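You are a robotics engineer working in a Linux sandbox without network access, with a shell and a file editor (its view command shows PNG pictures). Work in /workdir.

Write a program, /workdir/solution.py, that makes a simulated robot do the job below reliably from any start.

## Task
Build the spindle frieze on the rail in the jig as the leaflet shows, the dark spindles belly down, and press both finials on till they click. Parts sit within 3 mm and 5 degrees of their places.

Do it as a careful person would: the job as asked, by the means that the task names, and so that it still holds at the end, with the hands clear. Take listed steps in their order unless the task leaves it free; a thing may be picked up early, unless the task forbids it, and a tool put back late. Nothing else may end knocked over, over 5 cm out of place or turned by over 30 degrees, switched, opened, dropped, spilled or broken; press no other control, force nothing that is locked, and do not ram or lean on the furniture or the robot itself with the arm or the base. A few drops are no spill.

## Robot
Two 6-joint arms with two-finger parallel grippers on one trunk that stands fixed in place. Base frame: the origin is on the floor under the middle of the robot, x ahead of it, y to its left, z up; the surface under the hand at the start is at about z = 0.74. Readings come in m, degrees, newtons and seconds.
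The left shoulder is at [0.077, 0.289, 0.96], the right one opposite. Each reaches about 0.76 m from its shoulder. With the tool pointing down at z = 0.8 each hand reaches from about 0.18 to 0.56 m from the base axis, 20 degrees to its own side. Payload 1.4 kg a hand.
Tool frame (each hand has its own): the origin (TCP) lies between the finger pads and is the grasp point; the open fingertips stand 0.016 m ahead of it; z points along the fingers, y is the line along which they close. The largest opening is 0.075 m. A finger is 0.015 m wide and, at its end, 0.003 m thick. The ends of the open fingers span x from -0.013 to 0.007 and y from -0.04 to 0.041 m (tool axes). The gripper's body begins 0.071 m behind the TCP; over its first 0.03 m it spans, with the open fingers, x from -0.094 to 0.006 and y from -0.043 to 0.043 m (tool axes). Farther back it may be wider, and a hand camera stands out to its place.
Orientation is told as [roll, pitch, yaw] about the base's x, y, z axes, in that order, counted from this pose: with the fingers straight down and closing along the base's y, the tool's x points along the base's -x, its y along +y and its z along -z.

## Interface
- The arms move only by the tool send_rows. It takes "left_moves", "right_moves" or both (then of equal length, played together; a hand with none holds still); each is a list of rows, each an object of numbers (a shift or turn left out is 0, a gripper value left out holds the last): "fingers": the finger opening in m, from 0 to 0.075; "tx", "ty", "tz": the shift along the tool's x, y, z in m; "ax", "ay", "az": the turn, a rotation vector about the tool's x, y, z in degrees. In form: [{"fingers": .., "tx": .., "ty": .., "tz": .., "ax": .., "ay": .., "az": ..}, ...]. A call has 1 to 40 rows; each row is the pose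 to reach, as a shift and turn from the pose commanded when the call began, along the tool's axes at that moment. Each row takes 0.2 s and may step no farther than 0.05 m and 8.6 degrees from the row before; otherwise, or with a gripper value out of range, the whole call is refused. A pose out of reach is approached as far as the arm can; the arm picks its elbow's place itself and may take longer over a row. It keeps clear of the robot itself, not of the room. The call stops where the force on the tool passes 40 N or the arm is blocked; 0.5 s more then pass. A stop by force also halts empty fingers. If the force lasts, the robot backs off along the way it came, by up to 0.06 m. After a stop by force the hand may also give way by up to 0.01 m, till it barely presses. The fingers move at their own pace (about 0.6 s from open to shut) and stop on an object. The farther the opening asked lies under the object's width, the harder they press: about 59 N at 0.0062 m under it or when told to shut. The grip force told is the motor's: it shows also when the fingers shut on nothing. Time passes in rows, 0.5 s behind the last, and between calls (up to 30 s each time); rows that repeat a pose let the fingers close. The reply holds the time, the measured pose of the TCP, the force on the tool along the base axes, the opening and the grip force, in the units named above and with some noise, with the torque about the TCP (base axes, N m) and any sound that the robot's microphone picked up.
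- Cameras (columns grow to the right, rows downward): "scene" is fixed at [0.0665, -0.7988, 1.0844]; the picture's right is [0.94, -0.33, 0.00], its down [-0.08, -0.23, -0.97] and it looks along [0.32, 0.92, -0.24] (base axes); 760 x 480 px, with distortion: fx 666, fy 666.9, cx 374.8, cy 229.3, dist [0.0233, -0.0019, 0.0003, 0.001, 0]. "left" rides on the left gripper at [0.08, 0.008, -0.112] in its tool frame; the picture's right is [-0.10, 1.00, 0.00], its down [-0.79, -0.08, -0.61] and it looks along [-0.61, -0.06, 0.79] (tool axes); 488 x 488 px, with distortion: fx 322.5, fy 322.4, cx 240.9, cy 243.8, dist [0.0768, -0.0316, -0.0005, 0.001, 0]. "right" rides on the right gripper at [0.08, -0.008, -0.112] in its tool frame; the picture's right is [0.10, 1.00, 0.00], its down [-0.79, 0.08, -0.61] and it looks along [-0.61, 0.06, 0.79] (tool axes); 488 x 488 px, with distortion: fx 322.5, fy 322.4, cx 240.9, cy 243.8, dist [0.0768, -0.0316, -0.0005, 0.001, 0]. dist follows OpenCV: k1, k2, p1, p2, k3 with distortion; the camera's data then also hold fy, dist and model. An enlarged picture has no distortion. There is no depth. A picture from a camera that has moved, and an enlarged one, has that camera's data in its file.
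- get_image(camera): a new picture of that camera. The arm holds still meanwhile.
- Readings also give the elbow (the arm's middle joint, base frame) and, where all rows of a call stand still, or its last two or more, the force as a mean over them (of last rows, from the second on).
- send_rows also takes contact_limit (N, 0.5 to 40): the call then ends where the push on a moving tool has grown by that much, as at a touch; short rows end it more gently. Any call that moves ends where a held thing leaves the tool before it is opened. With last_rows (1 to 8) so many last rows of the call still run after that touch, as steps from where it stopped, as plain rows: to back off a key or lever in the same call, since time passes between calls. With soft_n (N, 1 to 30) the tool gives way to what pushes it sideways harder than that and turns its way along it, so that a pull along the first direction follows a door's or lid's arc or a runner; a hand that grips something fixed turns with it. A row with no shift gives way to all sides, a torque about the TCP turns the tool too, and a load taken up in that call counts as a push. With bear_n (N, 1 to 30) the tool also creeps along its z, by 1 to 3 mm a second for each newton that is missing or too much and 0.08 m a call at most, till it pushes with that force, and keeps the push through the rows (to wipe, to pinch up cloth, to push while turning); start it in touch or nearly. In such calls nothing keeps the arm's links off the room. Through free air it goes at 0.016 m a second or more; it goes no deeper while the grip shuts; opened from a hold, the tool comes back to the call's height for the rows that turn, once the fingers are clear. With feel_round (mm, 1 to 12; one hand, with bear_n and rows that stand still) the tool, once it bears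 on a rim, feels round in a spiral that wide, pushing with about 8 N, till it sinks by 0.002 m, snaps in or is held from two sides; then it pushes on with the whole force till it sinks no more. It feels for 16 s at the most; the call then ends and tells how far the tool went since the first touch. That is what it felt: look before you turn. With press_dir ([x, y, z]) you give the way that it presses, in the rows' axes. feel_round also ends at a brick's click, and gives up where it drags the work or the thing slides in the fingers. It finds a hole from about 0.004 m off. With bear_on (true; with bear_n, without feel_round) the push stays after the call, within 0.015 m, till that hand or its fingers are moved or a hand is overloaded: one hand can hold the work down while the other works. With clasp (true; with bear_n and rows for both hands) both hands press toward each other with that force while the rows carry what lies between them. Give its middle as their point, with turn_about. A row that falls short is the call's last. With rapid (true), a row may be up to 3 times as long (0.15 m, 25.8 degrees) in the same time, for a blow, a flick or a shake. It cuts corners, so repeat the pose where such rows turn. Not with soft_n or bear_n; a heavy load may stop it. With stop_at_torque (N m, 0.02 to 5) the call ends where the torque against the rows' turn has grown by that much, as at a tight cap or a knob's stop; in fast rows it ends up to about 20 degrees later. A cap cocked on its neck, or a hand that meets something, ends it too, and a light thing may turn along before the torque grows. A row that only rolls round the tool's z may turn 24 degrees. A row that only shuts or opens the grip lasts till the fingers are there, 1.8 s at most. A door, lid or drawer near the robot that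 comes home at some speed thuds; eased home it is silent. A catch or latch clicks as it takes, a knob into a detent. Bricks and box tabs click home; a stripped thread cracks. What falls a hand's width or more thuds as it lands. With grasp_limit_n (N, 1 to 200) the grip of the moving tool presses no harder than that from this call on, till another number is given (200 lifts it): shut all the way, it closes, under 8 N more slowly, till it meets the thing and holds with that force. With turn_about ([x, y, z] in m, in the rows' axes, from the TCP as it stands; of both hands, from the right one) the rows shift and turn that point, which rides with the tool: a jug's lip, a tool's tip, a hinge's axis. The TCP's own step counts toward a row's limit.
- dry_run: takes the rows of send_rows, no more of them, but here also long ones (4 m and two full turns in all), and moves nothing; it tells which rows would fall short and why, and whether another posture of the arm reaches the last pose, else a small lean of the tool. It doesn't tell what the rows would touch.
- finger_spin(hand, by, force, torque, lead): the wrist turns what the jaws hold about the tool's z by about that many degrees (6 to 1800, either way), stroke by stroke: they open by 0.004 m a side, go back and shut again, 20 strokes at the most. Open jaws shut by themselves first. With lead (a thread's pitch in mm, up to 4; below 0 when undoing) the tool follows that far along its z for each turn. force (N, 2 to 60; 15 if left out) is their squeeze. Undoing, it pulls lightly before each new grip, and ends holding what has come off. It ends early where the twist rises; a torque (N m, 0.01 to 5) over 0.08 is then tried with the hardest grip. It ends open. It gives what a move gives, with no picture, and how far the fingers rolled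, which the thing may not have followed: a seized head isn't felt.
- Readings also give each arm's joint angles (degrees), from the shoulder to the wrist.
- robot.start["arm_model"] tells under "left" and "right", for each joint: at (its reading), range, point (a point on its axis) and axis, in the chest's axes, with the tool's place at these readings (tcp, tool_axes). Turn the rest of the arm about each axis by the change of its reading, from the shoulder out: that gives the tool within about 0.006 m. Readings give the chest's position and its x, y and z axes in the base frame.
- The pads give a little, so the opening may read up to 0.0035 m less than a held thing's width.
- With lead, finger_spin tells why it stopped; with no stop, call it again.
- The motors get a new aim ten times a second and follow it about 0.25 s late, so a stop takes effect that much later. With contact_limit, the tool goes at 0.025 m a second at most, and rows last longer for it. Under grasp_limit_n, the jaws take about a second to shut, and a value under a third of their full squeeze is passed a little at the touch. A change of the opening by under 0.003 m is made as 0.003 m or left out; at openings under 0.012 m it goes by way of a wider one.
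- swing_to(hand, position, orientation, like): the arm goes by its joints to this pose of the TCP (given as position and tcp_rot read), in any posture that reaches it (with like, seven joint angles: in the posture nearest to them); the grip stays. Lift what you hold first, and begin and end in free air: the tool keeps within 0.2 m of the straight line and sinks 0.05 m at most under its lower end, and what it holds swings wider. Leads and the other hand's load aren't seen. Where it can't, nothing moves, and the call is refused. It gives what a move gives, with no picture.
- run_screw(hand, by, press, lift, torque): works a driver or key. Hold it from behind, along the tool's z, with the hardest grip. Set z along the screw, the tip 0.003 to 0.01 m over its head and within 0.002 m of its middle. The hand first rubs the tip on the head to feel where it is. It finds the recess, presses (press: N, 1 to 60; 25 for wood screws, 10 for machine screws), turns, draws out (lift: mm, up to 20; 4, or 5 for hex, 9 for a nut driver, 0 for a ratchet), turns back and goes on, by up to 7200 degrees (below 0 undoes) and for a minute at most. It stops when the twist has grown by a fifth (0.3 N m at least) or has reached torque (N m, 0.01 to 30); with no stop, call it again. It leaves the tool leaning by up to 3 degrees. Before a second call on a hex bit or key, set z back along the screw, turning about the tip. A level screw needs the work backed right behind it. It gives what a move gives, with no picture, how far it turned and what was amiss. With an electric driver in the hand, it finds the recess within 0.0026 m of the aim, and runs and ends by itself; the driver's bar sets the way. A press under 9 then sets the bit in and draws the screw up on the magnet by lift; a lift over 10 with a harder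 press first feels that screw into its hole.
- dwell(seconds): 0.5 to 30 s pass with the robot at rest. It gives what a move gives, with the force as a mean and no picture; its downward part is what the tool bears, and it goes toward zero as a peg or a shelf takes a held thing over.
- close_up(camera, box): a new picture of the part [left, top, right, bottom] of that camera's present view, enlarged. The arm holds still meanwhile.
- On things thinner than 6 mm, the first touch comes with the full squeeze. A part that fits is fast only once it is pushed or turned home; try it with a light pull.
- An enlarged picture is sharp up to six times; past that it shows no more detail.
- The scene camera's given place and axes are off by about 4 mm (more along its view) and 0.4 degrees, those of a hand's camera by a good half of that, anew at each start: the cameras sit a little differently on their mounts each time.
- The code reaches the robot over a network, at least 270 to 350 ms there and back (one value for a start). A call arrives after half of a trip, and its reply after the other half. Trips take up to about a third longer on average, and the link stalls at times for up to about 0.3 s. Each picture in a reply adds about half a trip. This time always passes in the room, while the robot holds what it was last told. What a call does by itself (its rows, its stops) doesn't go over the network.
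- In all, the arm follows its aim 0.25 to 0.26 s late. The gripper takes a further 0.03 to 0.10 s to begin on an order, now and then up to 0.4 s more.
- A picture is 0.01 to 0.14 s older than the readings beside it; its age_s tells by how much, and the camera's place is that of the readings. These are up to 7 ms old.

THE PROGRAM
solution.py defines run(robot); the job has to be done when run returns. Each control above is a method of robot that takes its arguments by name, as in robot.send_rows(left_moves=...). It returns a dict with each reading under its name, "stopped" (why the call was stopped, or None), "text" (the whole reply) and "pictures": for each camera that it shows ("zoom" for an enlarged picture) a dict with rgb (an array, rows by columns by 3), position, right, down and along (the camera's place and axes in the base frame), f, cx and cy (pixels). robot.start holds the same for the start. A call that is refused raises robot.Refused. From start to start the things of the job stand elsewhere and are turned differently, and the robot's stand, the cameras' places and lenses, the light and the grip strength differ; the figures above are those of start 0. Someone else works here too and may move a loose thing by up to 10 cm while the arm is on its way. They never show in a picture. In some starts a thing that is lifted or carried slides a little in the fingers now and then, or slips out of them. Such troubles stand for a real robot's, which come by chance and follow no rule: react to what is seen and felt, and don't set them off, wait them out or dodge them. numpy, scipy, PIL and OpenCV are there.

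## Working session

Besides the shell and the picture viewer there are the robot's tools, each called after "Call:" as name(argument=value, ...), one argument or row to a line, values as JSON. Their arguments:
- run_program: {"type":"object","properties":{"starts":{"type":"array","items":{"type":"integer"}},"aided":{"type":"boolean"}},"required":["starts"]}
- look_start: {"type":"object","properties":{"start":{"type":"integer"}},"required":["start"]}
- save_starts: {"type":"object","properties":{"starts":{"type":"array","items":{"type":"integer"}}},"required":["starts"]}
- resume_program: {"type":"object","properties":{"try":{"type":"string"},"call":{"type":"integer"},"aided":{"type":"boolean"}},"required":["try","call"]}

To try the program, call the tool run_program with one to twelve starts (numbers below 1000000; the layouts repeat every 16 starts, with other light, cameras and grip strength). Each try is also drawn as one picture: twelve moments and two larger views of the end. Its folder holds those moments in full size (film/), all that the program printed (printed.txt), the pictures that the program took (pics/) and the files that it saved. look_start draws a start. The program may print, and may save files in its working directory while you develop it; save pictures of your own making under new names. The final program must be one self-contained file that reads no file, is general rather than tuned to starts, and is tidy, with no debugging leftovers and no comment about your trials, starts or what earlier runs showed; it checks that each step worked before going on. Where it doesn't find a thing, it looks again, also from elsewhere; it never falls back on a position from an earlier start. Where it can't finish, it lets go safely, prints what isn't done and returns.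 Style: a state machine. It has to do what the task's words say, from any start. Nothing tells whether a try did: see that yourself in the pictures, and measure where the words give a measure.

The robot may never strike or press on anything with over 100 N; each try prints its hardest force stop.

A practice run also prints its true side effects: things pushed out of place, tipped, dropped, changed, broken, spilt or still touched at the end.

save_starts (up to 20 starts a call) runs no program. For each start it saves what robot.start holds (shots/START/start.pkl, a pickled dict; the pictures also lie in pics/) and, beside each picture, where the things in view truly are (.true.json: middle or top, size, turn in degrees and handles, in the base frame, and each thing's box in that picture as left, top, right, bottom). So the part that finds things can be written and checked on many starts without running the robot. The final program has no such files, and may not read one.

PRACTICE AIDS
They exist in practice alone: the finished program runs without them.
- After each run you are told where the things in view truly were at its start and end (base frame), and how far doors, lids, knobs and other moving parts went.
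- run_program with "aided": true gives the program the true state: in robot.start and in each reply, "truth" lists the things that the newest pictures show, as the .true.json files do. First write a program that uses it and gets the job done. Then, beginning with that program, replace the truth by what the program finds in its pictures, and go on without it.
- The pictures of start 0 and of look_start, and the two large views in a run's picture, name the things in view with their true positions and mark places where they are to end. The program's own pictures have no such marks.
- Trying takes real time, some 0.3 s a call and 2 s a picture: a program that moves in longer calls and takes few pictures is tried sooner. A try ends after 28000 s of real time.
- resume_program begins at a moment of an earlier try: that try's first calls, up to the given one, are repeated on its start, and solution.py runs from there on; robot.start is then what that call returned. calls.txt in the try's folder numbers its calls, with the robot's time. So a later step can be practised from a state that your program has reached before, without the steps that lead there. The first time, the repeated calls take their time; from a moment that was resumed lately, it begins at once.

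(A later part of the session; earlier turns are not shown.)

```bash
cd /workdir; cat src/g_job.py
```

```text
# ---------------------------------------------------------------- the job

TRIES = 10                  # grips that one seat may cost
PRESS_LIMIT = 32            # N


class Stuck(Exception):
    """The job can't go on."""


class Seat:
    """A place of the frieze, the part that is in it, and whether that part is home."""

    def __init__(self, name, y, z):
        self.name, self.offset = name, place(0, y, z)
        self.part, self.done, self.tries = None, False, 0

    def __str__(self):
        return f"{self.name} at {self.offset[1, 3] / MM:+.0f} mm along the rail"


def leaflet_order():
    """The seats in the leaflet's order; within a step, the one farthest from the rack comes first."""
    top = RAIL_TOP + SHAFT
    return ([Seat("ball spindle", y, RAIL_TOP) for y in HOLES[::-2]]
            + [Seat("vase spindle", y, RAIL_TOP) for y in HOLES[-2::-2]]
            + [Seat("post", y, RAIL_TOP) for y in (MORTISE, -MORTISE)] + [Seat("top rail", 0, top)]
            + [Seat("finial", y, top + TOP_RAIL_HEIGHT) for y in (MORTISE, -MORTISE)])


class Job:
    """The state machine: each state is a method that returns the next state, or None at the end."""

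    def __init__(self, robot):
        self.robot, self.rng = robot, np.random.default_rng(1)
        self.arms = [Arm(robot, "left"), Arm(robot, "right")]
        self.bench = Bench(self.arms, self.rng)
        self.seats = leaflet_order()
        self.seat = self.part = None            # the seat being worked on and the part meant for it
        self.arm = self.eye = None              # the arm that works and the arm whose camera guides it
        self.grip = self.origin = self.goal = None
        self.last_seen = {}                     # where a part of each name went missing
        self.misses = 0                         # failed tries to lower the held part in
        self.inspected = False

    def run(self, state):
        while state is not None:
            try:
                state = state()
            except (Stuck, self.robot.Refused) as trouble:
                print("Stopped:", trouble)
                state = self.give_up if state not in (self.give_up, self.finish) else self.report

    # ---- moving and looking

    def travel(self, arm, goal, opening=None):
        """Takes a hand to a pose on a free way; returns whether it got there."""
        for _ in range(3):
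            way = route(arm, goal, self.bench.obstacles(arm), self.rng)
            if way is None:
                return False
            arm.send(way, step=0.03 if arm.load is None else 0.02, fingers=opening)
            if arm.load is not None and not self.holds(arm):
                return False
            miss = twist_between(arm.tool(), goal)
            if length(miss[:3]) < 6 * MM and length(miss[3:]) < 3 * DEG:
                return True
        return False

    def park(self, arm):
        home = pose((0.28, 0.36 * arm.sign, 1.02), pointing(8 * DEG, 0))
        if length(arm.tool()[:3, 3] - home[:3, 3]) > 0.02 and not self.travel(arm, home):
            raise Stuck(f"the {arm.side} hand can't be taken out of the way")

    def view_of(self, point, arm=None, **wishes):
        """A picture of a point from a good place, by the nearer arm unless one is named; None if that fails."""
        if arm is None:
            arm = min(self.arms, key=lambda arm: length(point - arm.chain.points[0]))
            self.park(self.bench.other(arm))
        target = viewpoint(arm, point, self.bench.obstacles(arm), **wishes)
        if target is None or not self.travel(arm, target):
            return None
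        view = self.bench.look(arm)
        return view if view.placed else None

    def on_bench(self, x, y, z):
        return apply(self.bench.T, np.array([x, y, z]) * MM)

    def holds(self, arm):
        return arm.opening > KINDS[self.part.name].width - 9 * MM

    def spare(self, name):
        taken = [seat.part for seat in self.seats]
        return [part for part in self.bench.parts if part.name == name and part not in taken]

    def is_at(self, part, T, views):
        """Fits a part to each view near the pose T; returns how far it stands above it, or None if it isn't there."""
        kind, heights = KINDS[part.name], []
        for view in views:
            options = [(T, spread([0.7, 0.7, 1.5], 0.5), 0.05), (T, spread([2, 2, 6], 2), 0)]
            if view is None or not self.bench.best_fit(view, part, options, 0.65):
                return None
            aside, up, lean = kind.misfit(part, T)
            if aside > 2.5 * MM or lean > 3 * DEG:
                return None
            heights.append(up)
        return max(heights)

    def examine(self, part, T):
        """Like is_at, with pictures taken for the purpose from up to three sides."""
        ends = KINDS[part.name].tips if part.name == "top rail" else [part.skin.mean(axis=0)]
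        for side in (0, 35, -35):
            views = (self.view_of(point, distance=0.22, lean=30, side=side) for point in apply(T, ends))
            height = self.is_at(part, T, views)
            if height is not None:
                return height
        return None

    # ---- states: finding things

    def survey(self):
        """Finds the jig."""
        left, right = self.arms
        for arm, x, y in ((left, 0.36, 0.10), (right, 0.36, -0.10), (left, 0.30, 0.05), (right, 0.40, -0.15)):
            self.park(self.bench.other(arm))
            if self.travel(arm, pose((x, y, 1.02), pointing(10 * DEG, 0)), WIDE_OPEN) and self.bench.find_frame(arm):
                return self.take_stock
        raise Stuck("the jig wasn't found")

    def take_stock(self):
        """Finds the parts where the kit lays them out."""
        left, right = self.arms
        self.read_rack(left, SPINDLE_SLOTS, RACK_Y, ("ball spindle", "vase spindle"))
        self.read_rack(right, POST_SLOTS, -RACK_Y, ("post",))
        view = self.view_of(self.on_bench(-65, -RACK_Y, 35), right, distance=0.2, side=-30)
        while view is not None and len(self.spare("finial")) < 2 and self.bench.discover(view, "finial"):
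            pass
        view = self.view_of(self.on_bench(-120, -80, 20), distance=0.36, lean=0)
        if view is not None:
            self.bench.discover(view, "top rail")
        return self.choose

    def read_rack(self, arm, slots, y, names):
        """Finds out which of the named parts stands the right way up in each slot of a rack."""
        bench = self.bench
        self.park(bench.other(arm))
        self.view_of(self.on_bench(0, y / 2, 30), arm, distance=0.33)
        unknown = [make(names[0], bench.T @ place(x, y, RACK_TOP)) for x in slots]
        bench.parts += unknown
        for side in (45, 20, -30, 45, 0, 60):
            if not unknown:
                break
            middle = np.mean([part.T[:3, 3] for part in unknown[:3]], axis=0) + 50 * MM * UP
            view = self.view_of(middle, arm, distance=0.27, lean=15, side=arm.sign * side)
            for slot in list(unknown) if view is not None else []:
                bench.forget(slot)
                scores = [bench.locate(view, make(name, slot.T), spread(0.6, 0.4)) for name in names]
                if max(scores) > 0.7:
                    bench.settle(make(names[int(np.argmax(scores))], slot.T), slot.T)
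                    unknown.remove(slot)
                else:
                    bench.parts.append(slot)
        for slot in unknown:
            bench.forget(slot)

    def hunt(self):
        """Searches the bench for a part that isn't where it was, beginning near that place."""
        name = self.seat.name
        near = self.last_seen.get(name, self.on_bench(-120, 0, 0) if name == "top rail" else self.on_bench(-65, -RACK_Y, 0))
        points = [self.on_bench(x, y, 20) for x in (-130, 20) for y in (-330, -200, -70, 70, 200, 330)]
        for point in [np.r_[near[:2], TABLE_HEIGHT + 0.02]] + sorted(points, key=lambda point: length(point - near)):
            view = self.view_of(point, distance=0.36 if name == "top rail" else 0.26, lean=0)
            if view is not None and self.bench.discover(view, name):
                return self.choose
        raise Stuck(f"no {name} was found")

    def missing(self):
        """Gives up the idea of where the part is."""
        self.last_seen[self.part.name] = self.part.T[:3, 3]
        self.bench.forget(self.part)
        self.seat.part = None
        return self.choose

    # ---- states: deciding

    def choose(self):
        """Takes the next open seat and a part for it."""
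        self.seat = seat = next((seat for seat in self.seats if not seat.done), None)
        if seat is None or seat.name == "top rail":
            if not self.inspected:
                return self.inspect
            if seat is None:
                return self.finish
        if seat.tries >= TRIES:
            raise Stuck(f"the {seat} doesn't go in")
        if seat.part is not None:
            self.part = seat.part
            return self.plan_press
        spare = self.spare(seat.name)
        if not spare:
            return self.hunt
        if self.part not in spare:
            self.part = min(spare, key=lambda part: part.T[0, 3])
        return self.plan

    def grips_at(self, T):
        """For each arm, its best grips on the part where that has the pose T; after a failure others get a chance."""
        found = []
        for arm in self.arms:
            obstacles = [body for body in self.bench.obstacles(arm, but=self.part) if body.name != "hand"]
            tools, cost = best_grips(arm, self.part, T, obstacles)
            found.append((tools, cost + 4 * max(self.seat.tries - 2, 0) * self.rng.random(len(cost))))
        return found

    def stopovers(self):
        """Places where the part may be set down for a new grip."""
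        bench, name = self.bench, self.part.name
        if name == "finial":
            spots = [bench.T @ place(x, y, 0) for x in (-80, -130) for y in (-120, -40, 40)]
        else:
            spots = [bench.T @ seat.offset for seat in self.seats if seat.part is None and seat is not self.seat
                     and seat.name.split()[-1] == name.split()[-1]]
        return [T for T in spots if all(length(T[:3, 3] - part.T[:3, 3]) > 0.03 for part in bench.parts)]

    def plan(self):
        """Chooses the hand and its grip, and whether the part goes straight to its seat or by a stopover."""
        part, seat = self.part, self.bench.T @ self.seat.offset
        self.seat.tries += 1

        def leg(source, target):
            cost = np.array([a[1] + b[1] + KINDS[part.name].costs for a, b in zip(source, target)])
            hand, grip = np.unravel_index(cost.argmin(), cost.shape)
            return cost.min(), self.arms[hand], source[hand][0][grip]

        here, there = self.grips_at(part.T), self.grips_at(seat)
        cost, self.arm, tool = leg(here, there)
        self.goal = seat
        for T in self.stopovers() if cost > 30 else []:
            between = self.grips_at(T)
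            first, second = leg(here, between), leg(between, there)
            if 20 + first[0] * 0.5 + second[0] < cost:
                cost, self.arm, tool, self.goal = 20 + first[0] * 0.5 + second[0], first[1], first[2], T
        if not np.isfinite(cost):
            raise Stuck(f"no hand can take the {part.name} to its place")
        self.grip = inverse(part.T) @ tool
        return self.approach

    def plan_press(self):
        """Chooses the grip that puts the wrist most nearly over the part, since a soft wrist gives sideways."""
        self.seat.tries += 1
        options = self.grips_at(self.part.T)
        cost = np.array([cost + np.abs(KINDS[self.part.name].tilts / DEG - 11) for _, cost in options])
        if not np.isfinite(cost.min()):
            raise Stuck(f"no hand can press the {self.seat}")
        hand, grip = np.unravel_index(cost.argmin(), cost.shape)
        self.arm, self.grip = self.arms[hand], inverse(self.part.T) @ options[hand][0][grip]
        return self.approach

    # ---- states: handling a part

    def approach(self):
        """Brings the open fingers round the part."""
        arm, part, bench = self.arm, self.part, self.bench
        kind, settled = KINDS[part.name], part in bench.settled
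        self.park(bench.other(arm))
        if not self.travel(arm, part.T @ self.grip @ pose(-STAND_OFF * UP), kind.opening):
            return self.choose
        for step in range(6):
            view, before = bench.look(arm), part.T
            doubt = spread(0.5, 0.6) if settled else spread([3, 3, 0.3], [0.2, 0.2, 1.5])
            if not bench.best_fit(view, part, [(part.T, doubt, 0)], 0.6) and step == 0:
                return self.missing
            if settled:
                part.T = before
            miss = twist_between(arm.tool(), part.T @ self.grip)[:3]
            if length(miss) < (1.2 + 0.2 * step) * MM and abs(miss @ arm.tool()[:3, 1]) < (0.6 + 0.2 * step) * MM:
                return self.close
            arm.send([part.T @ self.grip], step=0.015)
        self.back_off()
        return self.choose

    def back_off(self):
        arm = self.arm
        arm.load = None
        arm.set_fingers(KINDS[self.part.name].opening)
        arm.send([arm.tool() @ pose(-STAND_OFF * UP)], step=0.015)

    def close(self):
        """Shuts the fingers and checks that they hold the part."""
        arm, part = self.arm, self.part
        hold, arm.clicked = inverse(arm.tool()) @ part.T, False
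        arm.set_fingers(0)
        if abs(arm.opening + 1 * MM - KINDS[part.name].width) > 4 * MM:
            self.back_off()
            return self.missing
        if part is self.seat.part:
            return self.press
        if part in self.bench.settled:
            self.bench.settled.remove(part)
        arm.load, arm.hold, self.origin = part, hold, part.T
        return self.lift

    def lift(self):
        arm = self.arm
        arm.send([shifted(arm.tool(), (KINDS[self.part.name].depth + HOVER) * UP)], step=0.008)
        if not self.holds(arm):
            return self.dropped
        self.bench.follow_load(arm, arm, False)
        return self.carry

    def carry(self):
        """Brings the part over its goal, or else back over where it came from."""
        arm, kind = self.arm, KINDS[self.part.name]
        for goal in (self.goal, self.origin):
            goals = goal @ kind.spins
            tools = goals @ inverse(arm.hold)
            cost = pose_cost(arm, grip_stages(tools, kind), arm.skin(kind.opening), self.bench.obstacles(arm),
                             least_room=0.3 * DEG, least_spare=-3 * MM)
            for k in np.argsort(cost)[:2]:
                if np.isfinite(cost[k]) and self.travel(arm, shifted(tools[k], (kind.depth + HOVER) * UP)):
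                    self.goal, self.eye, self.misses = goals[k], arm, 0
                    return self.align
                if not self.holds(arm):
                    return self.dropped
        raise Stuck(f"there is no way to carry the {self.part.name}")

    def follow(self, touching=False):
        """Measures the held part; where its own hand sees too little, the other hand's camera is fetched."""
        arm, bench = self.arm, self.bench
        if (self.eye is not arm or self.part.name != "top rail") and bench.follow_load(arm, self.eye, touching):
            return True
        other = bench.other(arm)
        tips = apply(self.goal, KINDS[self.part.name].tips) + 15 * MM * UP
        tip = tips[np.argmax(tips[:, 1] * other.sign)]
        for side in (0, 30, -30):
            if self.view_of(tip, other, distance=0.2, lean=35, side=side) and bench.follow_load(arm, other, touching):
                self.eye = other
                return True
        return False

    def align(self):
        """Lines the part up just over its goal."""
        arm, part = self.arm, self.part
        kind = KINDS[part.name]
        over = shifted(self.goal, (kind.depth + 4 * MM) * UP)
        for step in range(7):
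            if not self.holds(arm):
                return self.dropped
            if not self.follow():
                raise Stuck(f"the {part.name} can't be seen in the hand")
            aside, up, lean = kind.misfit(part, over)
            if aside < (0.7 + 0.2 * step) * MM and abs(up) < 3 * MM and lean < 1 * DEG:
                break
            arm.send([kind.nearest_spin(over, part.T) @ inverse(arm.hold)], step=0.005)
        return self.lower

    def lower(self):
        """Lets the part down step by step; where it sticks, it is lifted and lined up anew."""
        arm, part = self.arm, self.part
        kind = KINDS[part.name]
        nudge = self.rng.normal(0, [1.2 * MM, 1.2 * MM, 0, 0, 0, 0.3 * DEG]) * (self.misses > 1)
        goal = moved(kind.nearest_spin(self.goal, part.T), nudge)
        for aim in np.linspace(kind.depth - 5 * MM, kind.proud - 1.5 * MM, 2 + int(kind.depth / 0.016)):
            arm.send([shifted(goal, aim * UP) @ inverse(arm.hold)], step=0.003, contact_limit=20)
            if not self.holds(arm):
                return self.dropped
            self.follow(touching=True)
            if kind.misfit(part, goal)[1] > max(aim + 4.2 * MM, 5 * MM):
                arm.send([shifted(goal, (kind.depth + 6 * MM) * UP) @ inverse(arm.hold)], step=0.005)
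                self.misses += 1
                if self.misses > 8:
                    raise Stuck(f"the {part.name} doesn't go in")
                return self.align
        return self.release

    def release(self):
        self.back_off()
        return self.check

    def dropped(self):
        """The part has left the fingers."""
        self.back_off()
        self.inspected = False
        return self.missing

    def press(self):
        """Pushes the gripped finial straight down, harder and harder, until it clicks."""
        arm = self.arm
        rest, idle = arm.read, arm.force[2]
        for _ in range(20):
            arm.bear_down(rest, 3 * MM)
            if arm.clicked or arm.reply["stopped"] or arm.force[2] - idle > PRESS_LIMIT or not self.holds(arm):
                break
        arm.ease_off()
        self.goal = self.bench.T @ self.seat.offset
        return self.release

    # ---- states: checking and ending

    def check(self):
        """Looks whether the part that was let go stands at its goal."""
        part, seat, bench = self.part, self.seat, self.bench
        kind, self.inspected = KINDS[part.name], False
        bench.settled = [other for other in bench.settled if other is not part]
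        height = None if part.name == "top rail" else self.is_at(part, self.goal, [bench.look(self.arm)])
        if height is None or height > kind.proud + 1.5 * MM:
            height = self.examine(part, self.goal)
        if height is None:
            return self.missing
        if height > kind.proud + 1.5 * MM:
            seat.part = None
        elif length(self.goal[:3, 3] - (bench.T @ seat.offset)[:3, 3]) < MM:
            seat.part, seat.done = part, self.arm.clicked or not kind.proud
            bench.settle(part, shifted(self.goal, (0 if seat.done else kind.proud) * UP))
        elif part.name not in ("finial", "top rail"):
            bench.settle(part, self.goal)
        return self.choose

    def inspect(self):
        """Looks over all that is built, and reopens a seat whose part isn't home any more."""
        bench = self.bench
        doubtful = [seat for seat in self.seats if seat.done]
        for y in (-90, 90):
            view = self.view_of(self.on_bench(0, y, 100), distance=0.3, lean=30)
            for seat in list(doubtful):
                T = seat.part.T
                height, seat.part.T = self.is_at(seat.part, T, [view]), T
                if height is not None and height < 1.5 * MM:
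                    doubtful.remove(seat)
        for seat in doubtful:
            part, T = seat.part, seat.part.T
            bench.settled.remove(part)
            height = self.examine(part, T)
            if height is not None and height < 1.5 * MM:
                bench.settle(part, T)
                continue
            seat.part, seat.done = None, False
            if height is None:
                self.last_seen[part.name] = T[:3, 3]
                bench.forget(part)
        self.inspected = True
        return self.choose

    def give_up(self):
        """Sets down what a hand still holds."""
        for arm in self.arms:
            if arm.load is not None:
                depth = KINDS[arm.load.name].depth
                self.travel(arm, shifted(self.origin @ inverse(arm.hold), (depth + HOVER) * UP))
                height = arm.load.T[2, 3] - self.origin[2, 3]
                arm.send([shifted(arm.tool(), -height * UP)], step=0.004, contact_limit=12)
                self.back_off()
        return self.finish

    def finish(self):
        for arm in self.arms:
            self.park(arm)
        return self.report

    def report(self):
        open_seats = [str(seat) for seat in self.seats if not seat.done]
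        print("Not done: " + "; ".join(open_seats) if open_seats else "Done: the frieze is built.")


def run(robot):
    job = Job(robot)
    job.run(job.survey)
```

```bash
cd /workdir; cat src/a_geometry.py src/b_bench.py src/d_arm.py
```

```text
"""Builds the spindle frieze with two arms and their hand cameras.

The arms' readings are too coarse for the joints of the frieze, so every pick and
every insertion is steered by fitting a solid model of the bench to the edges in
the hand camera's picture.  The job itself is a state machine (see Job).

Poses are 4 x 4 matrices in the base frame.  A twist is a shift and a rotation
vector along the base axes, about the pose's own origin.
"""
import cv2
import numpy as np
from scipy.spatial.transform import Rotation

MM = 1e-3
DEG = np.pi / 180
UP = np.array([0.0, 0.0, 1.0])


# ---------------------------------------------------------------- poses

def turn(vector):
    return Rotation.from_rotvec(np.array(vector, float)).as_matrix()


def turn_vector(matrix):
    return Rotation.from_matrix(matrix).as_rotvec()


def pose(position=(0, 0, 0), axes=np.eye(3)):
    T = np.zeros(np.broadcast_shapes(np.shape(position)[:-1], np.shape(axes)[:-2]) + (4, 4))
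    T[..., :3, :3], T[..., :3, 3], T[..., 3, 3] = axes, position, 1
    return T


def inverse(T):
    return pose(-T[:3, :3].T @ T[:3, 3], T[:3, :3].T)


def apply(T, points):
    return np.asarray(points, float) @ T[:3, :3].T + T[:3, 3]


def moved(T, twist):
    return pose(T[..., :3, 3] + twist[..., :3], turn(twist[..., 3:]) @ T[..., :3, :3])


def shifted(T, shift):
    return pose(T[..., :3, 3] + shift, T[..., :3, :3])


def twist_between(A, B):
    turning = B[..., :3, :3] @ np.swapaxes(A[..., :3, :3], -1, -2)
    return np.concatenate([B[..., :3, 3] - A[..., :3, 3], turn_vector(turning)], axis=-1)


def place(x, y, z):
    return pose(np.array([x, y, z]) * MM)


def spun(angles):
    return pose(axes=turn(np.multiply.outer(angles, UP)))


def pointing(tilt, yaw):
    """Axes of a tool that leans its fingers forward from straight down by tilt, heading yaw."""
    return turn(np.multiply.outer(yaw, UP)) @ turn(np.multiply.outer(np.pi - tilt, [0, 1, 0]))


def glide(A, B, shares):
    return moved(A, np.outer(shares, twist_between(A, B)))


def length(v):
    return np.linalg.norm(v, axis=-1)


def unit(v):
    return v / np.maximum(np.linalg.norm(v, axis=-1, keepdims=True), 1e-12)


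def spread(shift_mm, turn_deg, axes=None):
    """Covariance of a twist from standard deviations along the given axes."""
    sd = np.r_[np.ones(3) * shift_mm * MM, np.ones(3) * turn_deg * DEG]
    A = np.kron(np.eye(2), np.eye(3) if axes is None else axes)
    return A @ np.diag(sd ** 2) @ A.T


def carried_over(arm):
    """Maps a twist about one point to the same twist about a point `arm` away."""
    A = np.tile(np.eye(6), np.shape(arm)[:-1] + (1, 1))
    A[..., :3, 3:] = np.cross(np.asarray(arm)[..., None, :], np.eye(3))
    return A


# ---------------------------------------------------------------- solids

def line_points(a, b):
    n = max(2, int(np.linalg.norm(b - a) / MM))
    return a + np.outer((np.arange(n) + 0.5) / n, b - a), np.tile((b - a) / n, (n, 1))


class Box:
    """A block with eased edges; sizes in mm, upright about (x, y)."""

    def __init__(self, width, length, z0, z1, x=0.0, y=0.0, ease=0.2):
        self.lo = np.array([x - width / 2, y - length / 2, z0]) * MM
        self.hi = np.array([x + width / 2, y + length / 2, z1]) * MM
        ends = np.array([self.lo + ease * MM, self.hi - ease * MM])
        points, steps, faces = [], [], []
        for along in range(3):
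            i, j = (along + 1) % 3, (along + 2) % 3
            for side_i in (0, 1):
                for side_j in (0, 1):
                    a, b = ends[0].copy(), ends[1].copy()
                    a[i] = b[i] = ends[side_i, i]
                    a[j] = b[j] = ends[side_j, j]
                    P, S = line_points(a, b)
                    points.append(P[1:-1])
                    steps.append(S[1:-1])
                    faces.append(np.tile([i + 3 * side_i, j + 3 * side_j], (len(P) - 2, 1)))
        self.points, self.steps, self.faces = map(np.concatenate, (points, steps, faces))
        self.skin = np.concatenate([np.linspace(P[0], P[-1], len(P) // 14 + 2) for P in points])

    def distance(self, points):
        out = np.maximum(self.lo - points, points - self.hi)
        return length(np.maximum(out, 0)) + np.minimum(out.max(axis=1), 0)

    def outline(self, eye):
        seen = np.r_[eye < self.lo, eye > self.hi][self.faces].any(axis=1)
        return self.points[seen], self.steps[seen]

    def hit(self, eye, rays):
        """Ray parameter of the first hit (inf for a miss) and the face that is hit."""
        rays = np.where(np.abs(rays) < 1e-12, 1e-12, rays)
        a, b = (self.lo - eye) / rays, (self.hi - eye) / rays
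        near, far = np.minimum(a, b), np.maximum(a, b).min(axis=1)
        t = near.max(axis=1)
        return np.where((t < far) & (t > 0), t, np.inf), near.argmax(axis=1)


class Turned:
    """A turned piece about the z axis; the profile is (z, radius) in mm, from the foot up."""

    def __init__(self, profile):
        closed = np.array([(profile[0][0], 0)] + list(profile) + [(profile[-1][0], 0)], float)
        self.z = (closed[:, 0] + 1e-3 * np.arange(len(closed))) * MM
        self.r = closed[:, 1] * MM
        self.normal = unit(np.c_[np.diff(self.z), -np.diff(self.r)])
        self.bend = np.diff(np.arctan2(self.normal[:, 1], self.normal[:, 0]))
        self.patch = np.r_[0, np.cumsum(np.abs(self.bend) > 28 * DEG)]
        width = 2 * self.r.max() / MM + 0.1
        self.bounds = Box(width, width, self.z[0] / MM - 0.1, self.z[-1] / MM + 0.1)
        self.lo, self.hi = self.bounds.lo, self.bounds.hi
        a = np.arange(6) * np.pi / 3
        self.skin = np.concatenate([np.c_[r * np.cos(a), r * np.sin(a), z + 0 * a] for z, r in profile]) * MM

    def distance(self, points):
        out = np.c_[length(points[:, :2]) - self.r.max(), self.z[0] - points[:, 2], points[:, 2] - self.z[-1]]
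        return length(np.maximum(out, 0)) + np.minimum(out.max(axis=1), 0)

    def outline(self, eye):
        reach, bearing = np.hypot(eye[0], eye[1]), np.arctan2(eye[1], eye[0])
        nr, nz = self.normal.T
        limit = (nr * self.r[:-1] + nz * (self.z[:-1] - eye[2])) / (nr * reach + 1e-12)
        points, steps = [], []
        for k in np.flatnonzero(np.abs(limit) < 1):
            for a in bearing + np.array([-1, 1]) * np.arccos(limit[k]):
                P, S = line_points(*[np.array([self.r[m] * np.cos(a), self.r[m] * np.sin(a), self.z[m]])
                                     for m in (k, k + 1)])
                points.append(P)
                steps.append(S)
        a = np.arange(64) * np.pi / 32
        facing = np.cos(a - bearing) > limit[:, None]
        for k, bend in enumerate(self.bend):
            rim = facing[k] & facing[k + 1] & (abs(bend) > 28 * DEG)
            if bend > 0:
                rim |= facing[k] != facing[k + 1]
            c, s, r = np.cos(a[rim]), np.sin(a[rim]), self.r[k + 1]
            points.append(np.c_[r * c, r * s, np.full(len(c), self.z[k + 1])])
            steps.append(np.c_[-s, c, 0 * c] * r * np.pi / 32)
        return np.concatenate(points), np.concatenate(steps)

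    def hit(self, eye, rays):
        t, patch = np.full(len(rays), np.inf), np.zeros(len(rays), int)
        near = np.isfinite(self.bounds.hit(eye, rays)[0])
        if near.any():
            d = rays[near][:, :, None]
            slope = np.diff(self.r) / np.diff(self.z)
            r0, r1 = self.r[:-1] + slope * (eye[2] - self.z[:-1]), slope * d[:, 2]
            a = d[:, 0] ** 2 + d[:, 1] ** 2 - r1 ** 2
            b = eye[0] * d[:, 0] + eye[1] * d[:, 1] - r0 * r1
            square = b * b - a * (eye[0] ** 2 + eye[1] ** 2 - r0 ** 2)
            best = np.full(a.shape, np.inf)
            for sign in (-1, 1):
                root = (-b + sign * np.sqrt(np.abs(square))) / np.where(a == 0, 1e-18, a)
                z = eye[2] + root * d[:, 2]
                inside = (square >= 0) & (root > 0) & (z >= self.z[:-1]) & (z <= self.z[1:])
                best = np.where(inside, np.minimum(best, root), best)
            t[near], patch[near] = best.min(axis=1), self.patch[best.argmin(axis=1)]
        return t, patch


def round_hole(x, y, z, width):
    a = np.arange(32) * np.pi / 16
    r = width / 2 * MM
    return (np.array([x, y, z]) * MM + r * np.c_[np.cos(a), np.sin(a), 0 * a],
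            np.c_[-np.sin(a), np.cos(a), 0 * a] * r * np.pi / 16)


def square_hole(x, y, z, width):
    corners = (np.array([x, y, z]) + width / 2 * np.array([[1, -1, 0], [1, 1, 0], [-1, 1, 0], [-1, -1, 0]])) * MM
    sides = [line_points(corners[k], corners[(k + 1) % 4]) for k in range(4)]
    return tuple(np.concatenate([side[k][1:-1] for side in sides]) for k in (0, 1))


def flute(side, x, y, z0, z1, width):
    """The rim of a dark upright groove in the face at x, turned by quarter turns; its long sides count little."""
    along = np.linspace(z0 + 2, z1 - 2, 20)
    rim = ([(x, y + way * width / 2, z, 0, 0, way) for way in (1, -1) for z in along]
           + [(x, y, z0, 0, 2, 0), (x, y, z1, 0, -2, 0)])
    quarter = turn(side * np.pi / 2 * UP)
    return np.array(rim)[:, :3] * MM @ quarter.T, np.array(rim)[:, 3:] * MM @ quarter.T


class Body:
    """A rigid thing on the bench: solids, the rims of dark holes in them, and where it is thought to be."""

    def __init__(self, name, solids, holes=(), T=None):
        self.name, self.solids, self.holes = name, solids, holes
        self.T = np.eye(4) if T is None else T
        self.skin = np.concatenate([solid.skin for solid in solids])

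    def distance(self, points, horizon):
        """How far each point is from the body, where that is under the horizon."""
        nearest = np.full(len(points), horizon)
        around = apply(self.T, self.skin)
        close = np.flatnonzero(points[:, 2] < around[:, 2].max() + horizon)
        local = apply(inverse(self.T), points[close])
        for solid in self.solids:
            near = ((local > solid.lo - horizon) & (local < solid.hi + horizon)).all(axis=1)
            nearest[close[near]] = np.minimum(nearest[close[near]], solid.distance(local[near]))
        return nearest

    def hit(self, eye, rays):
        back = inverse(self.T)
        eye, rays = apply(back, eye), rays @ self.T[:3, :3]
        t, surface = np.full(len(rays), np.inf), np.zeros(len(rays), int)
        for k, solid in enumerate(self.solids):
            depth, face = solid.hit(eye, rays)
            surface = np.where(depth < t, 32 * k + face, surface)
            t = np.minimum(t, depth)
        return t, surface

    def outline(self, eye):
        """Points on the edges that face the eye, the steps between them, and which are rims of holes."""
        eye = apply(inverse(self.T), eye)
        parts = [solid.outline(eye) for solid in self.solids]
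        solid_count = sum(len(P) for P, _ in parts)
        parts += [(P, S) for P, S in self.holes if unit(np.cross(P - P[0], S).sum(axis=0)) @ unit(eye - P[0]) > 0.25]
        points, steps = (np.concatenate([part[k] for part in parts]) for k in (0, 1))
        return apply(self.T, points), steps @ self.T[:3, :3].T, np.arange(len(points)) >= solid_count



# ---------------------------------------------------------------- the kit (sizes in mm)
# The bench frame lies on the table under the middle of the bottom rail, y along the rail.
# A spindle's or post's frame lies at its lower shoulder, a finial's and the top rail's underneath.

TABLE_HEIGHT = 0.74
RACK_TOP, RAIL_TOP, SHAFT, TOP_RAIL_HEIGHT = 20, 34, 100, 22
HOLES, MORTISE = (104, 52, 0, -52, -104), 156
RACK_Y = 270
SPINDLE_SLOTS, POST_SLOTS = (-120, -65, -10, 45, 100), (25, 90)

FOOT = [(-11, 2.8), (-7, 4.8), (0, 4.8), (0, 9.5), (8.6, 9.5)]
HEAD = [(91, 9.5), (100, 9.5), (100, 4.8), (107, 4.8), (111, 2.8)]
VASE = [(13, 6), (18, 9.4), (26, 11.8), (34, 11.8), (44, 9.7), (58, 7.2), (70, 5.7), (80.5, 5.2), (84, 8), (88, 6)]
BALL = [(12, 6), (15, 8), (18.7, 5.5), (37, 5.5), (40, 8.1), (44.2, 10.5), (50, 11.8), (55.8, 10.5), (60, 8.1),
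        (63, 5.5), (81.7, 5.5), (85, 8), (88, 6)]
SHAPES = {
    "ball spindle": [Turned(FOOT + BALL + HEAD)],
    "vase spindle": [Turned(FOOT + VASE + HEAD)],
    "post": [Box(28.4, 28.4, 0, 99.6), Box(14.4, 14.4, 99.6, 119.5), Box(14.4, 14.4, -11, 0),
             Turned([(119.1, 4.6), (122, 5.3), (122, 4), (131.5, 4), (134, 2.7)])],
    "finial": [Turned([(0, 13), (8.9, 13), (13.2, 8.3), (17.7, 11.9), (22.7, 12.8), (28.5, 11.2), (33.8, 6.1),
                       (36, 1.9)])],
    "top rail": [Box(36.7, 364.8, 13.8, 22.2), Box(32.7, 361.2, 0, 13.8)],
    "table": [Box(800, 2000, -30, 0, x=210, y=-660)],
    "jig": [Box(72.4, 400.5, 0, 20.2), Box(32.4, 360.2, 20.2, 34.1)],
    "racks": [Box(280.3, 48.5, 0, 20.2, x=-10, y=RACK_Y), Box(275.3, 48.5, 0, 20.2, x=-7.5, y=-RACK_Y)],
}
OPENINGS = {
    "jig": [round_hole(0, y, RAIL_TOP, 9.8) for y in HOLES]
           + [square_hole(0, y, RAIL_TOP, 14.5) for y in (MORTISE, -MORTISE)],
    "top rail": [square_hole(0, y, TOP_RAIL_HEIGHT, 14.5) for y in (MORTISE, -MORTISE)],
    "post": [flute(side, 14.2, y, 16, 84, 1.6) for side in range(4) for y in (-6, 0, 6)],
}


def make(name, T=None):
    return Body(name, SHAPES[name], OPENINGS.get(name, ()), T)


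# ---------------------------------------------------------------- arms (sizes in mm, tool frame)

JOINTS = [0, 1, 3, 4, 5, 6]
STIFFNESS = np.array([80, 80, 80, 10, 10, 10])      # of the joints, in N m per radian
WIDE_OPEN = 0.075
PAD = 5                     # how far ahead of the TCP the pads take hold
# Sections of a finger: z, its two ends in x, its thickness.
FINGER = np.array([(16, -5, 7.5, 2.5), (0, -19, 7.5, 5), (-12, -27, 7.5, 7), (-27, -52, 7.5, 14),
                   (-42, -97, 7.5, 22), (-70, -97, 7.5, 24.5)])
# The outline that a finger shows to its camera: x, y outward from the pad, z.
FINGER_OUTLINE = np.array([(7.5, 13.4, -28), (7.5, 7, -12.6), (7.5, 2.2, 13.9), (7.5, 0, 14), (-3.9, 0, 15.8),
                           (-18.3, 0, -0.8), (-30.3, 0, -20)])
WRIST = [Box(106, 88, -84, -58, x=-44), Box(60, 60, -200, -84, x=-44), Box(70, 64, -200, -132, x=-102),
         Box(90, 12, -125, -110, x=30), Box(30, 44, -132, -101, x=89)]


def finger_points(opening, sections=FINGER):
    """Points on the faces of both fingers, one set for each."""
    levels = np.concatenate([np.linspace(a, b, 3)[1:] for a, b in zip(sections[:-1], sections[1:])] + [sections[:1]])
    one = np.array([(x, opening / 2 / MM + y, z) for z, back, front, thick in levels
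                    for x in np.linspace(back, front, int((front - back) / 14) + 2) for y in (0, thick)]) * MM
    return one, one * [1, -1, 1]


class Chain:
    """An arm's joints: the tool's pose for given angles, and the angles for a given pose."""

    def __init__(self, model, chest):
        self.rest = np.radians(model["at"])[JOINTS]
        self.limits = np.radians(model["range"])[JOINTS]
        self.limits[2, 0] = 20 * DEG            # the elbow is straight a little below this
        self.points = apply(chest, np.array(model["point"])[JOINTS])
        self.axes = unit(np.array(model["axis"])[JOINTS]) @ chest[:3, :3].T
        self.tool = chest @ pose(model["tcp"], turn(turn_vector(np.transpose(model["tool_axes"]))))

    def forward(self, angles):
        T, axes, points = np.tile(np.eye(4), (len(angles), 1, 1)), [], []
        for axis, point, angle in zip(self.axes, self.points, (angles - self.rest).T):
            axes.append(T[:, :3, :3] @ axis)
            points.append(T[:, :3, :3] @ point + T[:, :3, 3])
            R = turn(np.outer(angle, axis))
            T = T @ pose(point - R @ point, R)
        T = T @ self.tool
        return T, np.concatenate([np.cross(axes, T[:, :3, 3] - points), axes], axis=2).transpose(1, 2, 0)

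    def bearing(self, points):
        return np.arctan2(points[..., 1] - self.points[0, 1], points[..., 0] - self.points[0, 0])

    def solve(self, targets, angles=None, rounds=10):
        """Angles for each pose, and the least room that they leave to the joints' ends (-1: no solution)."""
        if angles is None:
            angles = np.tile(np.radians([0, 25, 90, 45, 90, 0]), (len(targets), 1))
            angles[:, 0] = self.bearing(targets[:, :3, 3]) * self.axes[0, 2]
        weights = np.array([1, 1, 1, 0.15, 0.15, 0.15])
        for _ in range(rounds):
            T, J = self.forward(angles)
            miss, J = twist_between(T, targets) * weights, J * weights[:, None]
            step = np.linalg.solve(J.transpose(0, 2, 1) @ J + 2e-5 * np.eye(6), (miss[:, None] @ J)[:, 0, :, None])[..., 0]
            angles = np.clip(angles + step / np.maximum(1, np.abs(step).max(axis=1) / 0.6)[:, None], *self.limits.T)
        room = np.minimum(angles - self.limits[:, 0], self.limits[:, 1] - angles) * [1, 1, 0.25, 1, 1, 0.5]
        return angles, np.where(length(miss) < 0.5 * MM, room.min(axis=1), -1.0)


class Arm:
    """One arm with its gripper and camera.

    A Kalman filter learns from the pictures how far the true tool lies from its reading.
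    Its state holds the joints' offsets, the base's and the tool's own misplacement, the
    sag under gravity, the joints' play, and a remainder that fades as the arm moves on.
    """

    PLAY, REMAINDER = slice(24, 30), slice(30, 36)
    PRIOR = np.r_[np.radians([0.4, 0.5, 0.5, 1.3, 1.0, 2.8]), np.array([6, 6, 3]) * MM, np.radians([0.2, 0.3, 1.0]),
                  np.ones(3) * 1.2 * MM, np.ones(3) * 0.3 * DEG, np.radians([0.1, 0.6, 1.0, 2.0, 1.5, 0.1]),
                  np.radians([0.14, 0.06, 0.06, 0.06, 0.08, 0.08]), np.ones(3) * 0.6 * MM, np.ones(3) * 0.12 * DEG]

    def __init__(self, robot, side):
        start = robot.start
        self.robot, self.side, self.sign = robot, side, 1 if side == "left" else -1
        self.chain = Chain(start["arm_model"][side], pose(start["chest position"], np.transpose(start["chest axes"])))
        self.errors, self.doubt = np.zeros(36), np.diag(self.PRIOR ** 2)
        self.errors[[10, 19, 21, 22]] = np.radians([-1.0, 1.3, 3.0, 1.5])
        self.angles, self.clicked = self.chain.rest, False
        self.note(start)
        self.commanded = self.read
        self.mount_as_read = inverse(self.read) @ View(start["pictures"][side]).read
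        self.mount, self.calibrated = self.mount_as_read.copy(), False
        self.load = self.hold = None            # the part in the fingers and its pose in the tool frame

    def note(self, reply):
        self.reply = reply
        self.clicked |= any(word in str(reply.get("heard")) for word in ("snap", "click"))
        axes = Rotation.from_euler("xyz", reply[self.side + "_tcp_rot"], degrees=True).as_matrix()
        self.read = pose(reply[self.side + "_position"], axes @ np.diag([-1.0, 1.0, -1.0]))
        self.opening = reply[self.side + "_grip_width"]
        self.force = np.array(reply[self.side + "_force"])
        angles = np.radians(reply[self.side + "_joint angles"])[JOINTS]
        travel, self.angles = np.abs(angles - self.angles), angles
        kept = np.ones(36)
        kept[self.PLAY] = np.exp(-(travel / (2 * DEG)) ** 2)
        kept[self.REMAINDER] = 0.98 * np.exp(-travel.sum() / (80 * DEG))
        fresh = 1 - kept ** 2
        fresh[self.PLAY] = 1
        self.errors = self.errors * kept
        self.doubt = self.doubt * np.outer(kept, kept) + np.diag(fresh * self.PRIOR ** 2)

    def effects(self, angles):
        """The tool's twist for a unit of each error, at each set of angles."""
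        T, J = self.chain.forward(angles)
        own = np.zeros_like(J)
        own[:, :3, :3] = own[:, 3:, 3:] = T[:, :3, :3]
        lever = -(carried_over(-0.1 * T[:, :3, 2]) @ J)[:, 2:3]
        return np.concatenate([J, carried_over(T[:, :3, 3] - self.chain.points[0]), own, J * lever, J,
                               np.broadcast_to(np.eye(6), J.shape)], axis=2)

    def tool(self):
        return moved(self.read, self.effects(self.angles[None])[0] @ self.errors)

    def reach(self, targets):
        """The readings at which the true tool has these poses, and the joints' room there."""
        angles, _ = self.chain.solve(targets)
        for _ in range(2):
            readings = moved(targets, -self.effects(angles) @ self.errors)
            angles, room = self.chain.solve(readings, angles, 3)
        return readings, room

    def camera_effects(self):
        return carried_over(self.read[:3, :3] @ self.mount[:3, 3]) @ self.effects(self.angles[None])[0]

    def camera_doubt(self):
        H = self.camera_effects()
        return H @ self.doubt @ H.T

    def learn(self, view, information, cov):
        """Takes in a camera pose that was fitted, from the predicted pose with the covariance cov."""
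        H, offset = self.camera_effects(), twist_between(self.tool() @ self.mount, view.T)
        gain = self.doubt @ H.T @ np.linalg.inv(np.eye(6) + information @ H @ self.doubt @ H.T)
        self.errors = self.errors + gain @ (information + np.linalg.inv(cov)) @ offset
        doubt = self.doubt - gain @ information @ H @ self.doubt
        self.doubt = (doubt + doubt.T) / 2

    def picture(self):
        view = View(self.robot.get_image(camera=self.side)["pictures"][self.side])
        self.read = view.read @ inverse(self.mount_as_read)
        if not self.calibrated:
            self.calibrate(view)
        view.T = self.tool() @ self.mount
        back, margin = inverse(self.mount), 3 if self.calibrated else 14
        for k in range(len(FINGER) - 1):
            for points in finger_points(self.opening, FINGER[k:k + 2]):
                view.block(apply(back, points), margin)
        view.block(apply(back, WRIST[0].skin), margin + 6)
        return view

    def calibrate(self, view):
        """Finds where the camera sits on its mount from the outlines of the fingers."""
        corners = (FINGER_OUTLINE + [0, self.opening / 2 / MM, 0]) * MM
        sides = [line_points(a, b) for flip in (1, -1)
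                 for a, b in zip(corners[:-1] * [1, flip, 1], corners[1:] * [1, flip, 1]) if length(a - b) > 0]
        points, steps = (np.concatenate([side[k][::2] for side in sides]) for k in (0, 1))
        back = inverse(self.mount_as_read)
        normal = unit(view.lens(apply(back, points + steps)) - view.lens(apply(back, points)))[:, ::-1] * [1, -1]
        best, grid = np.zeros(3), np.mgrid[-6:7, -6:7, -6:7].reshape(3, -1).T * MM
        for step, blur in ((1.0, 1.8), (0.3, 0.9), (0.08, 0.8)):
            smooth, tries = cv2.GaussianBlur(view.rgb, (0, 0), blur), best + grid * step
            uv = view.lens(apply(back, (points + tries[:, None]).reshape(-1, 3))).reshape(len(tries), -1, 2)
            contrast = length(view.sample(smooth, uv + normal * blur) - view.sample(smooth, uv - normal * blur))
            score = np.tanh(contrast / 20).mean(axis=1)
            best = tries[score.argmax()]
        if score.max() > 0.7:
            self.mount, self.calibrated = shifted(self.mount_as_read, -best), True

    def skin(self, opening=None):
        """Points on the hand and on what it holds, with the room that each needs round it."""
        fingers = np.concatenate(finger_points(self.opening if opening is None else opening))
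        points = np.concatenate([fingers] + [solid.skin for solid in WRIST])
        room = np.interp(-points[:, 2], [-10 * MM, 50 * MM], [2 * MM, 8 * MM])
        if self.load is not None and opening is None:
            points = np.concatenate([points, apply(self.hold, self.load.skin)])
            room = np.r_[room, np.zeros(len(self.load.skin))]
        return points, room

    def play(self, path, fingers=None, **limits):
        """Commands these readings, one row each."""
        for first in range(0, len(path), 40):
            poses = inverse(self.commanded) @ np.array(path[first:first + 40])
            rows = [dict(zip(("tx", "ty", "tz", "ax", "ay", "az"), map(float, row)))
                    for row in np.c_[poses[:, :3, 3], turn_vector(poses[:, :3, :3]) / DEG]]
            if fingers is not None:
                rows[0]["fingers"] = float(fingers)
            self.note(self.robot.send_rows(**{self.side + "_moves": rows}, **limits))
            self.commanded = path[first + len(rows) - 1]
            if self.reply["stopped"] or any("out of reach" in key for key in self.reply):
                self.commanded = self.read
                break
        if self.load is not None:
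            self.load.T = self.tool() @ self.hold

    def path_to(self, readings, step):
        """Rows that ease from the last command through the readings and rest at each."""
        path = [self.commanded]
        for reading in readings:
            twist = twist_between(path[-1], reading)
            count = int(max(length(twist[:3]) / step, length(twist[3:]) / (5 * DEG))) + 1
            shares = np.arange(1, count + 1) / count
            path += [*glide(path[-1], reading, shares + 0.4 * shares * (1 - shares) * (2 * shares - 1)), reading, reading]
        return path[1:]

    def send(self, targets, step=0.03, fingers=None, **limits):
        """Moves the true tool through poses in straight lines."""
        self.play(self.path_to(self.reach(np.array(targets))[0], step), fingers, **limits)
        if not limits:                          # a lasting gap to the reading is an error in the reckoned command
            gap = twist_between(self.commanded, self.read)
            self.commanded = moved(self.commanded, gap * np.clip(length(gap[:3]) / 0.014, 0.2, 0.7))

    def set_fingers(self, opening):
        self.play([self.commanded] * 3, opening)

    def bear_down(self, rest, depth):
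        """Commands the tool deeper, allowing for the way the soft joints give, and keeps it over the reading rest."""
        J = self.chain.forward(self.angles[None])[1][0]
        give = J @ (J[2] / STIFFNESS)
        drift = twist_between(self.read, rest) * [1, 1, 0, 1, 1, 1]
        self.play(self.path_to([moved(self.commanded, 0.7 * drift - depth * give / give[2])], 0.003))

    def ease_off(self):
        self.play(self.path_to([self.read], 0.01))
```

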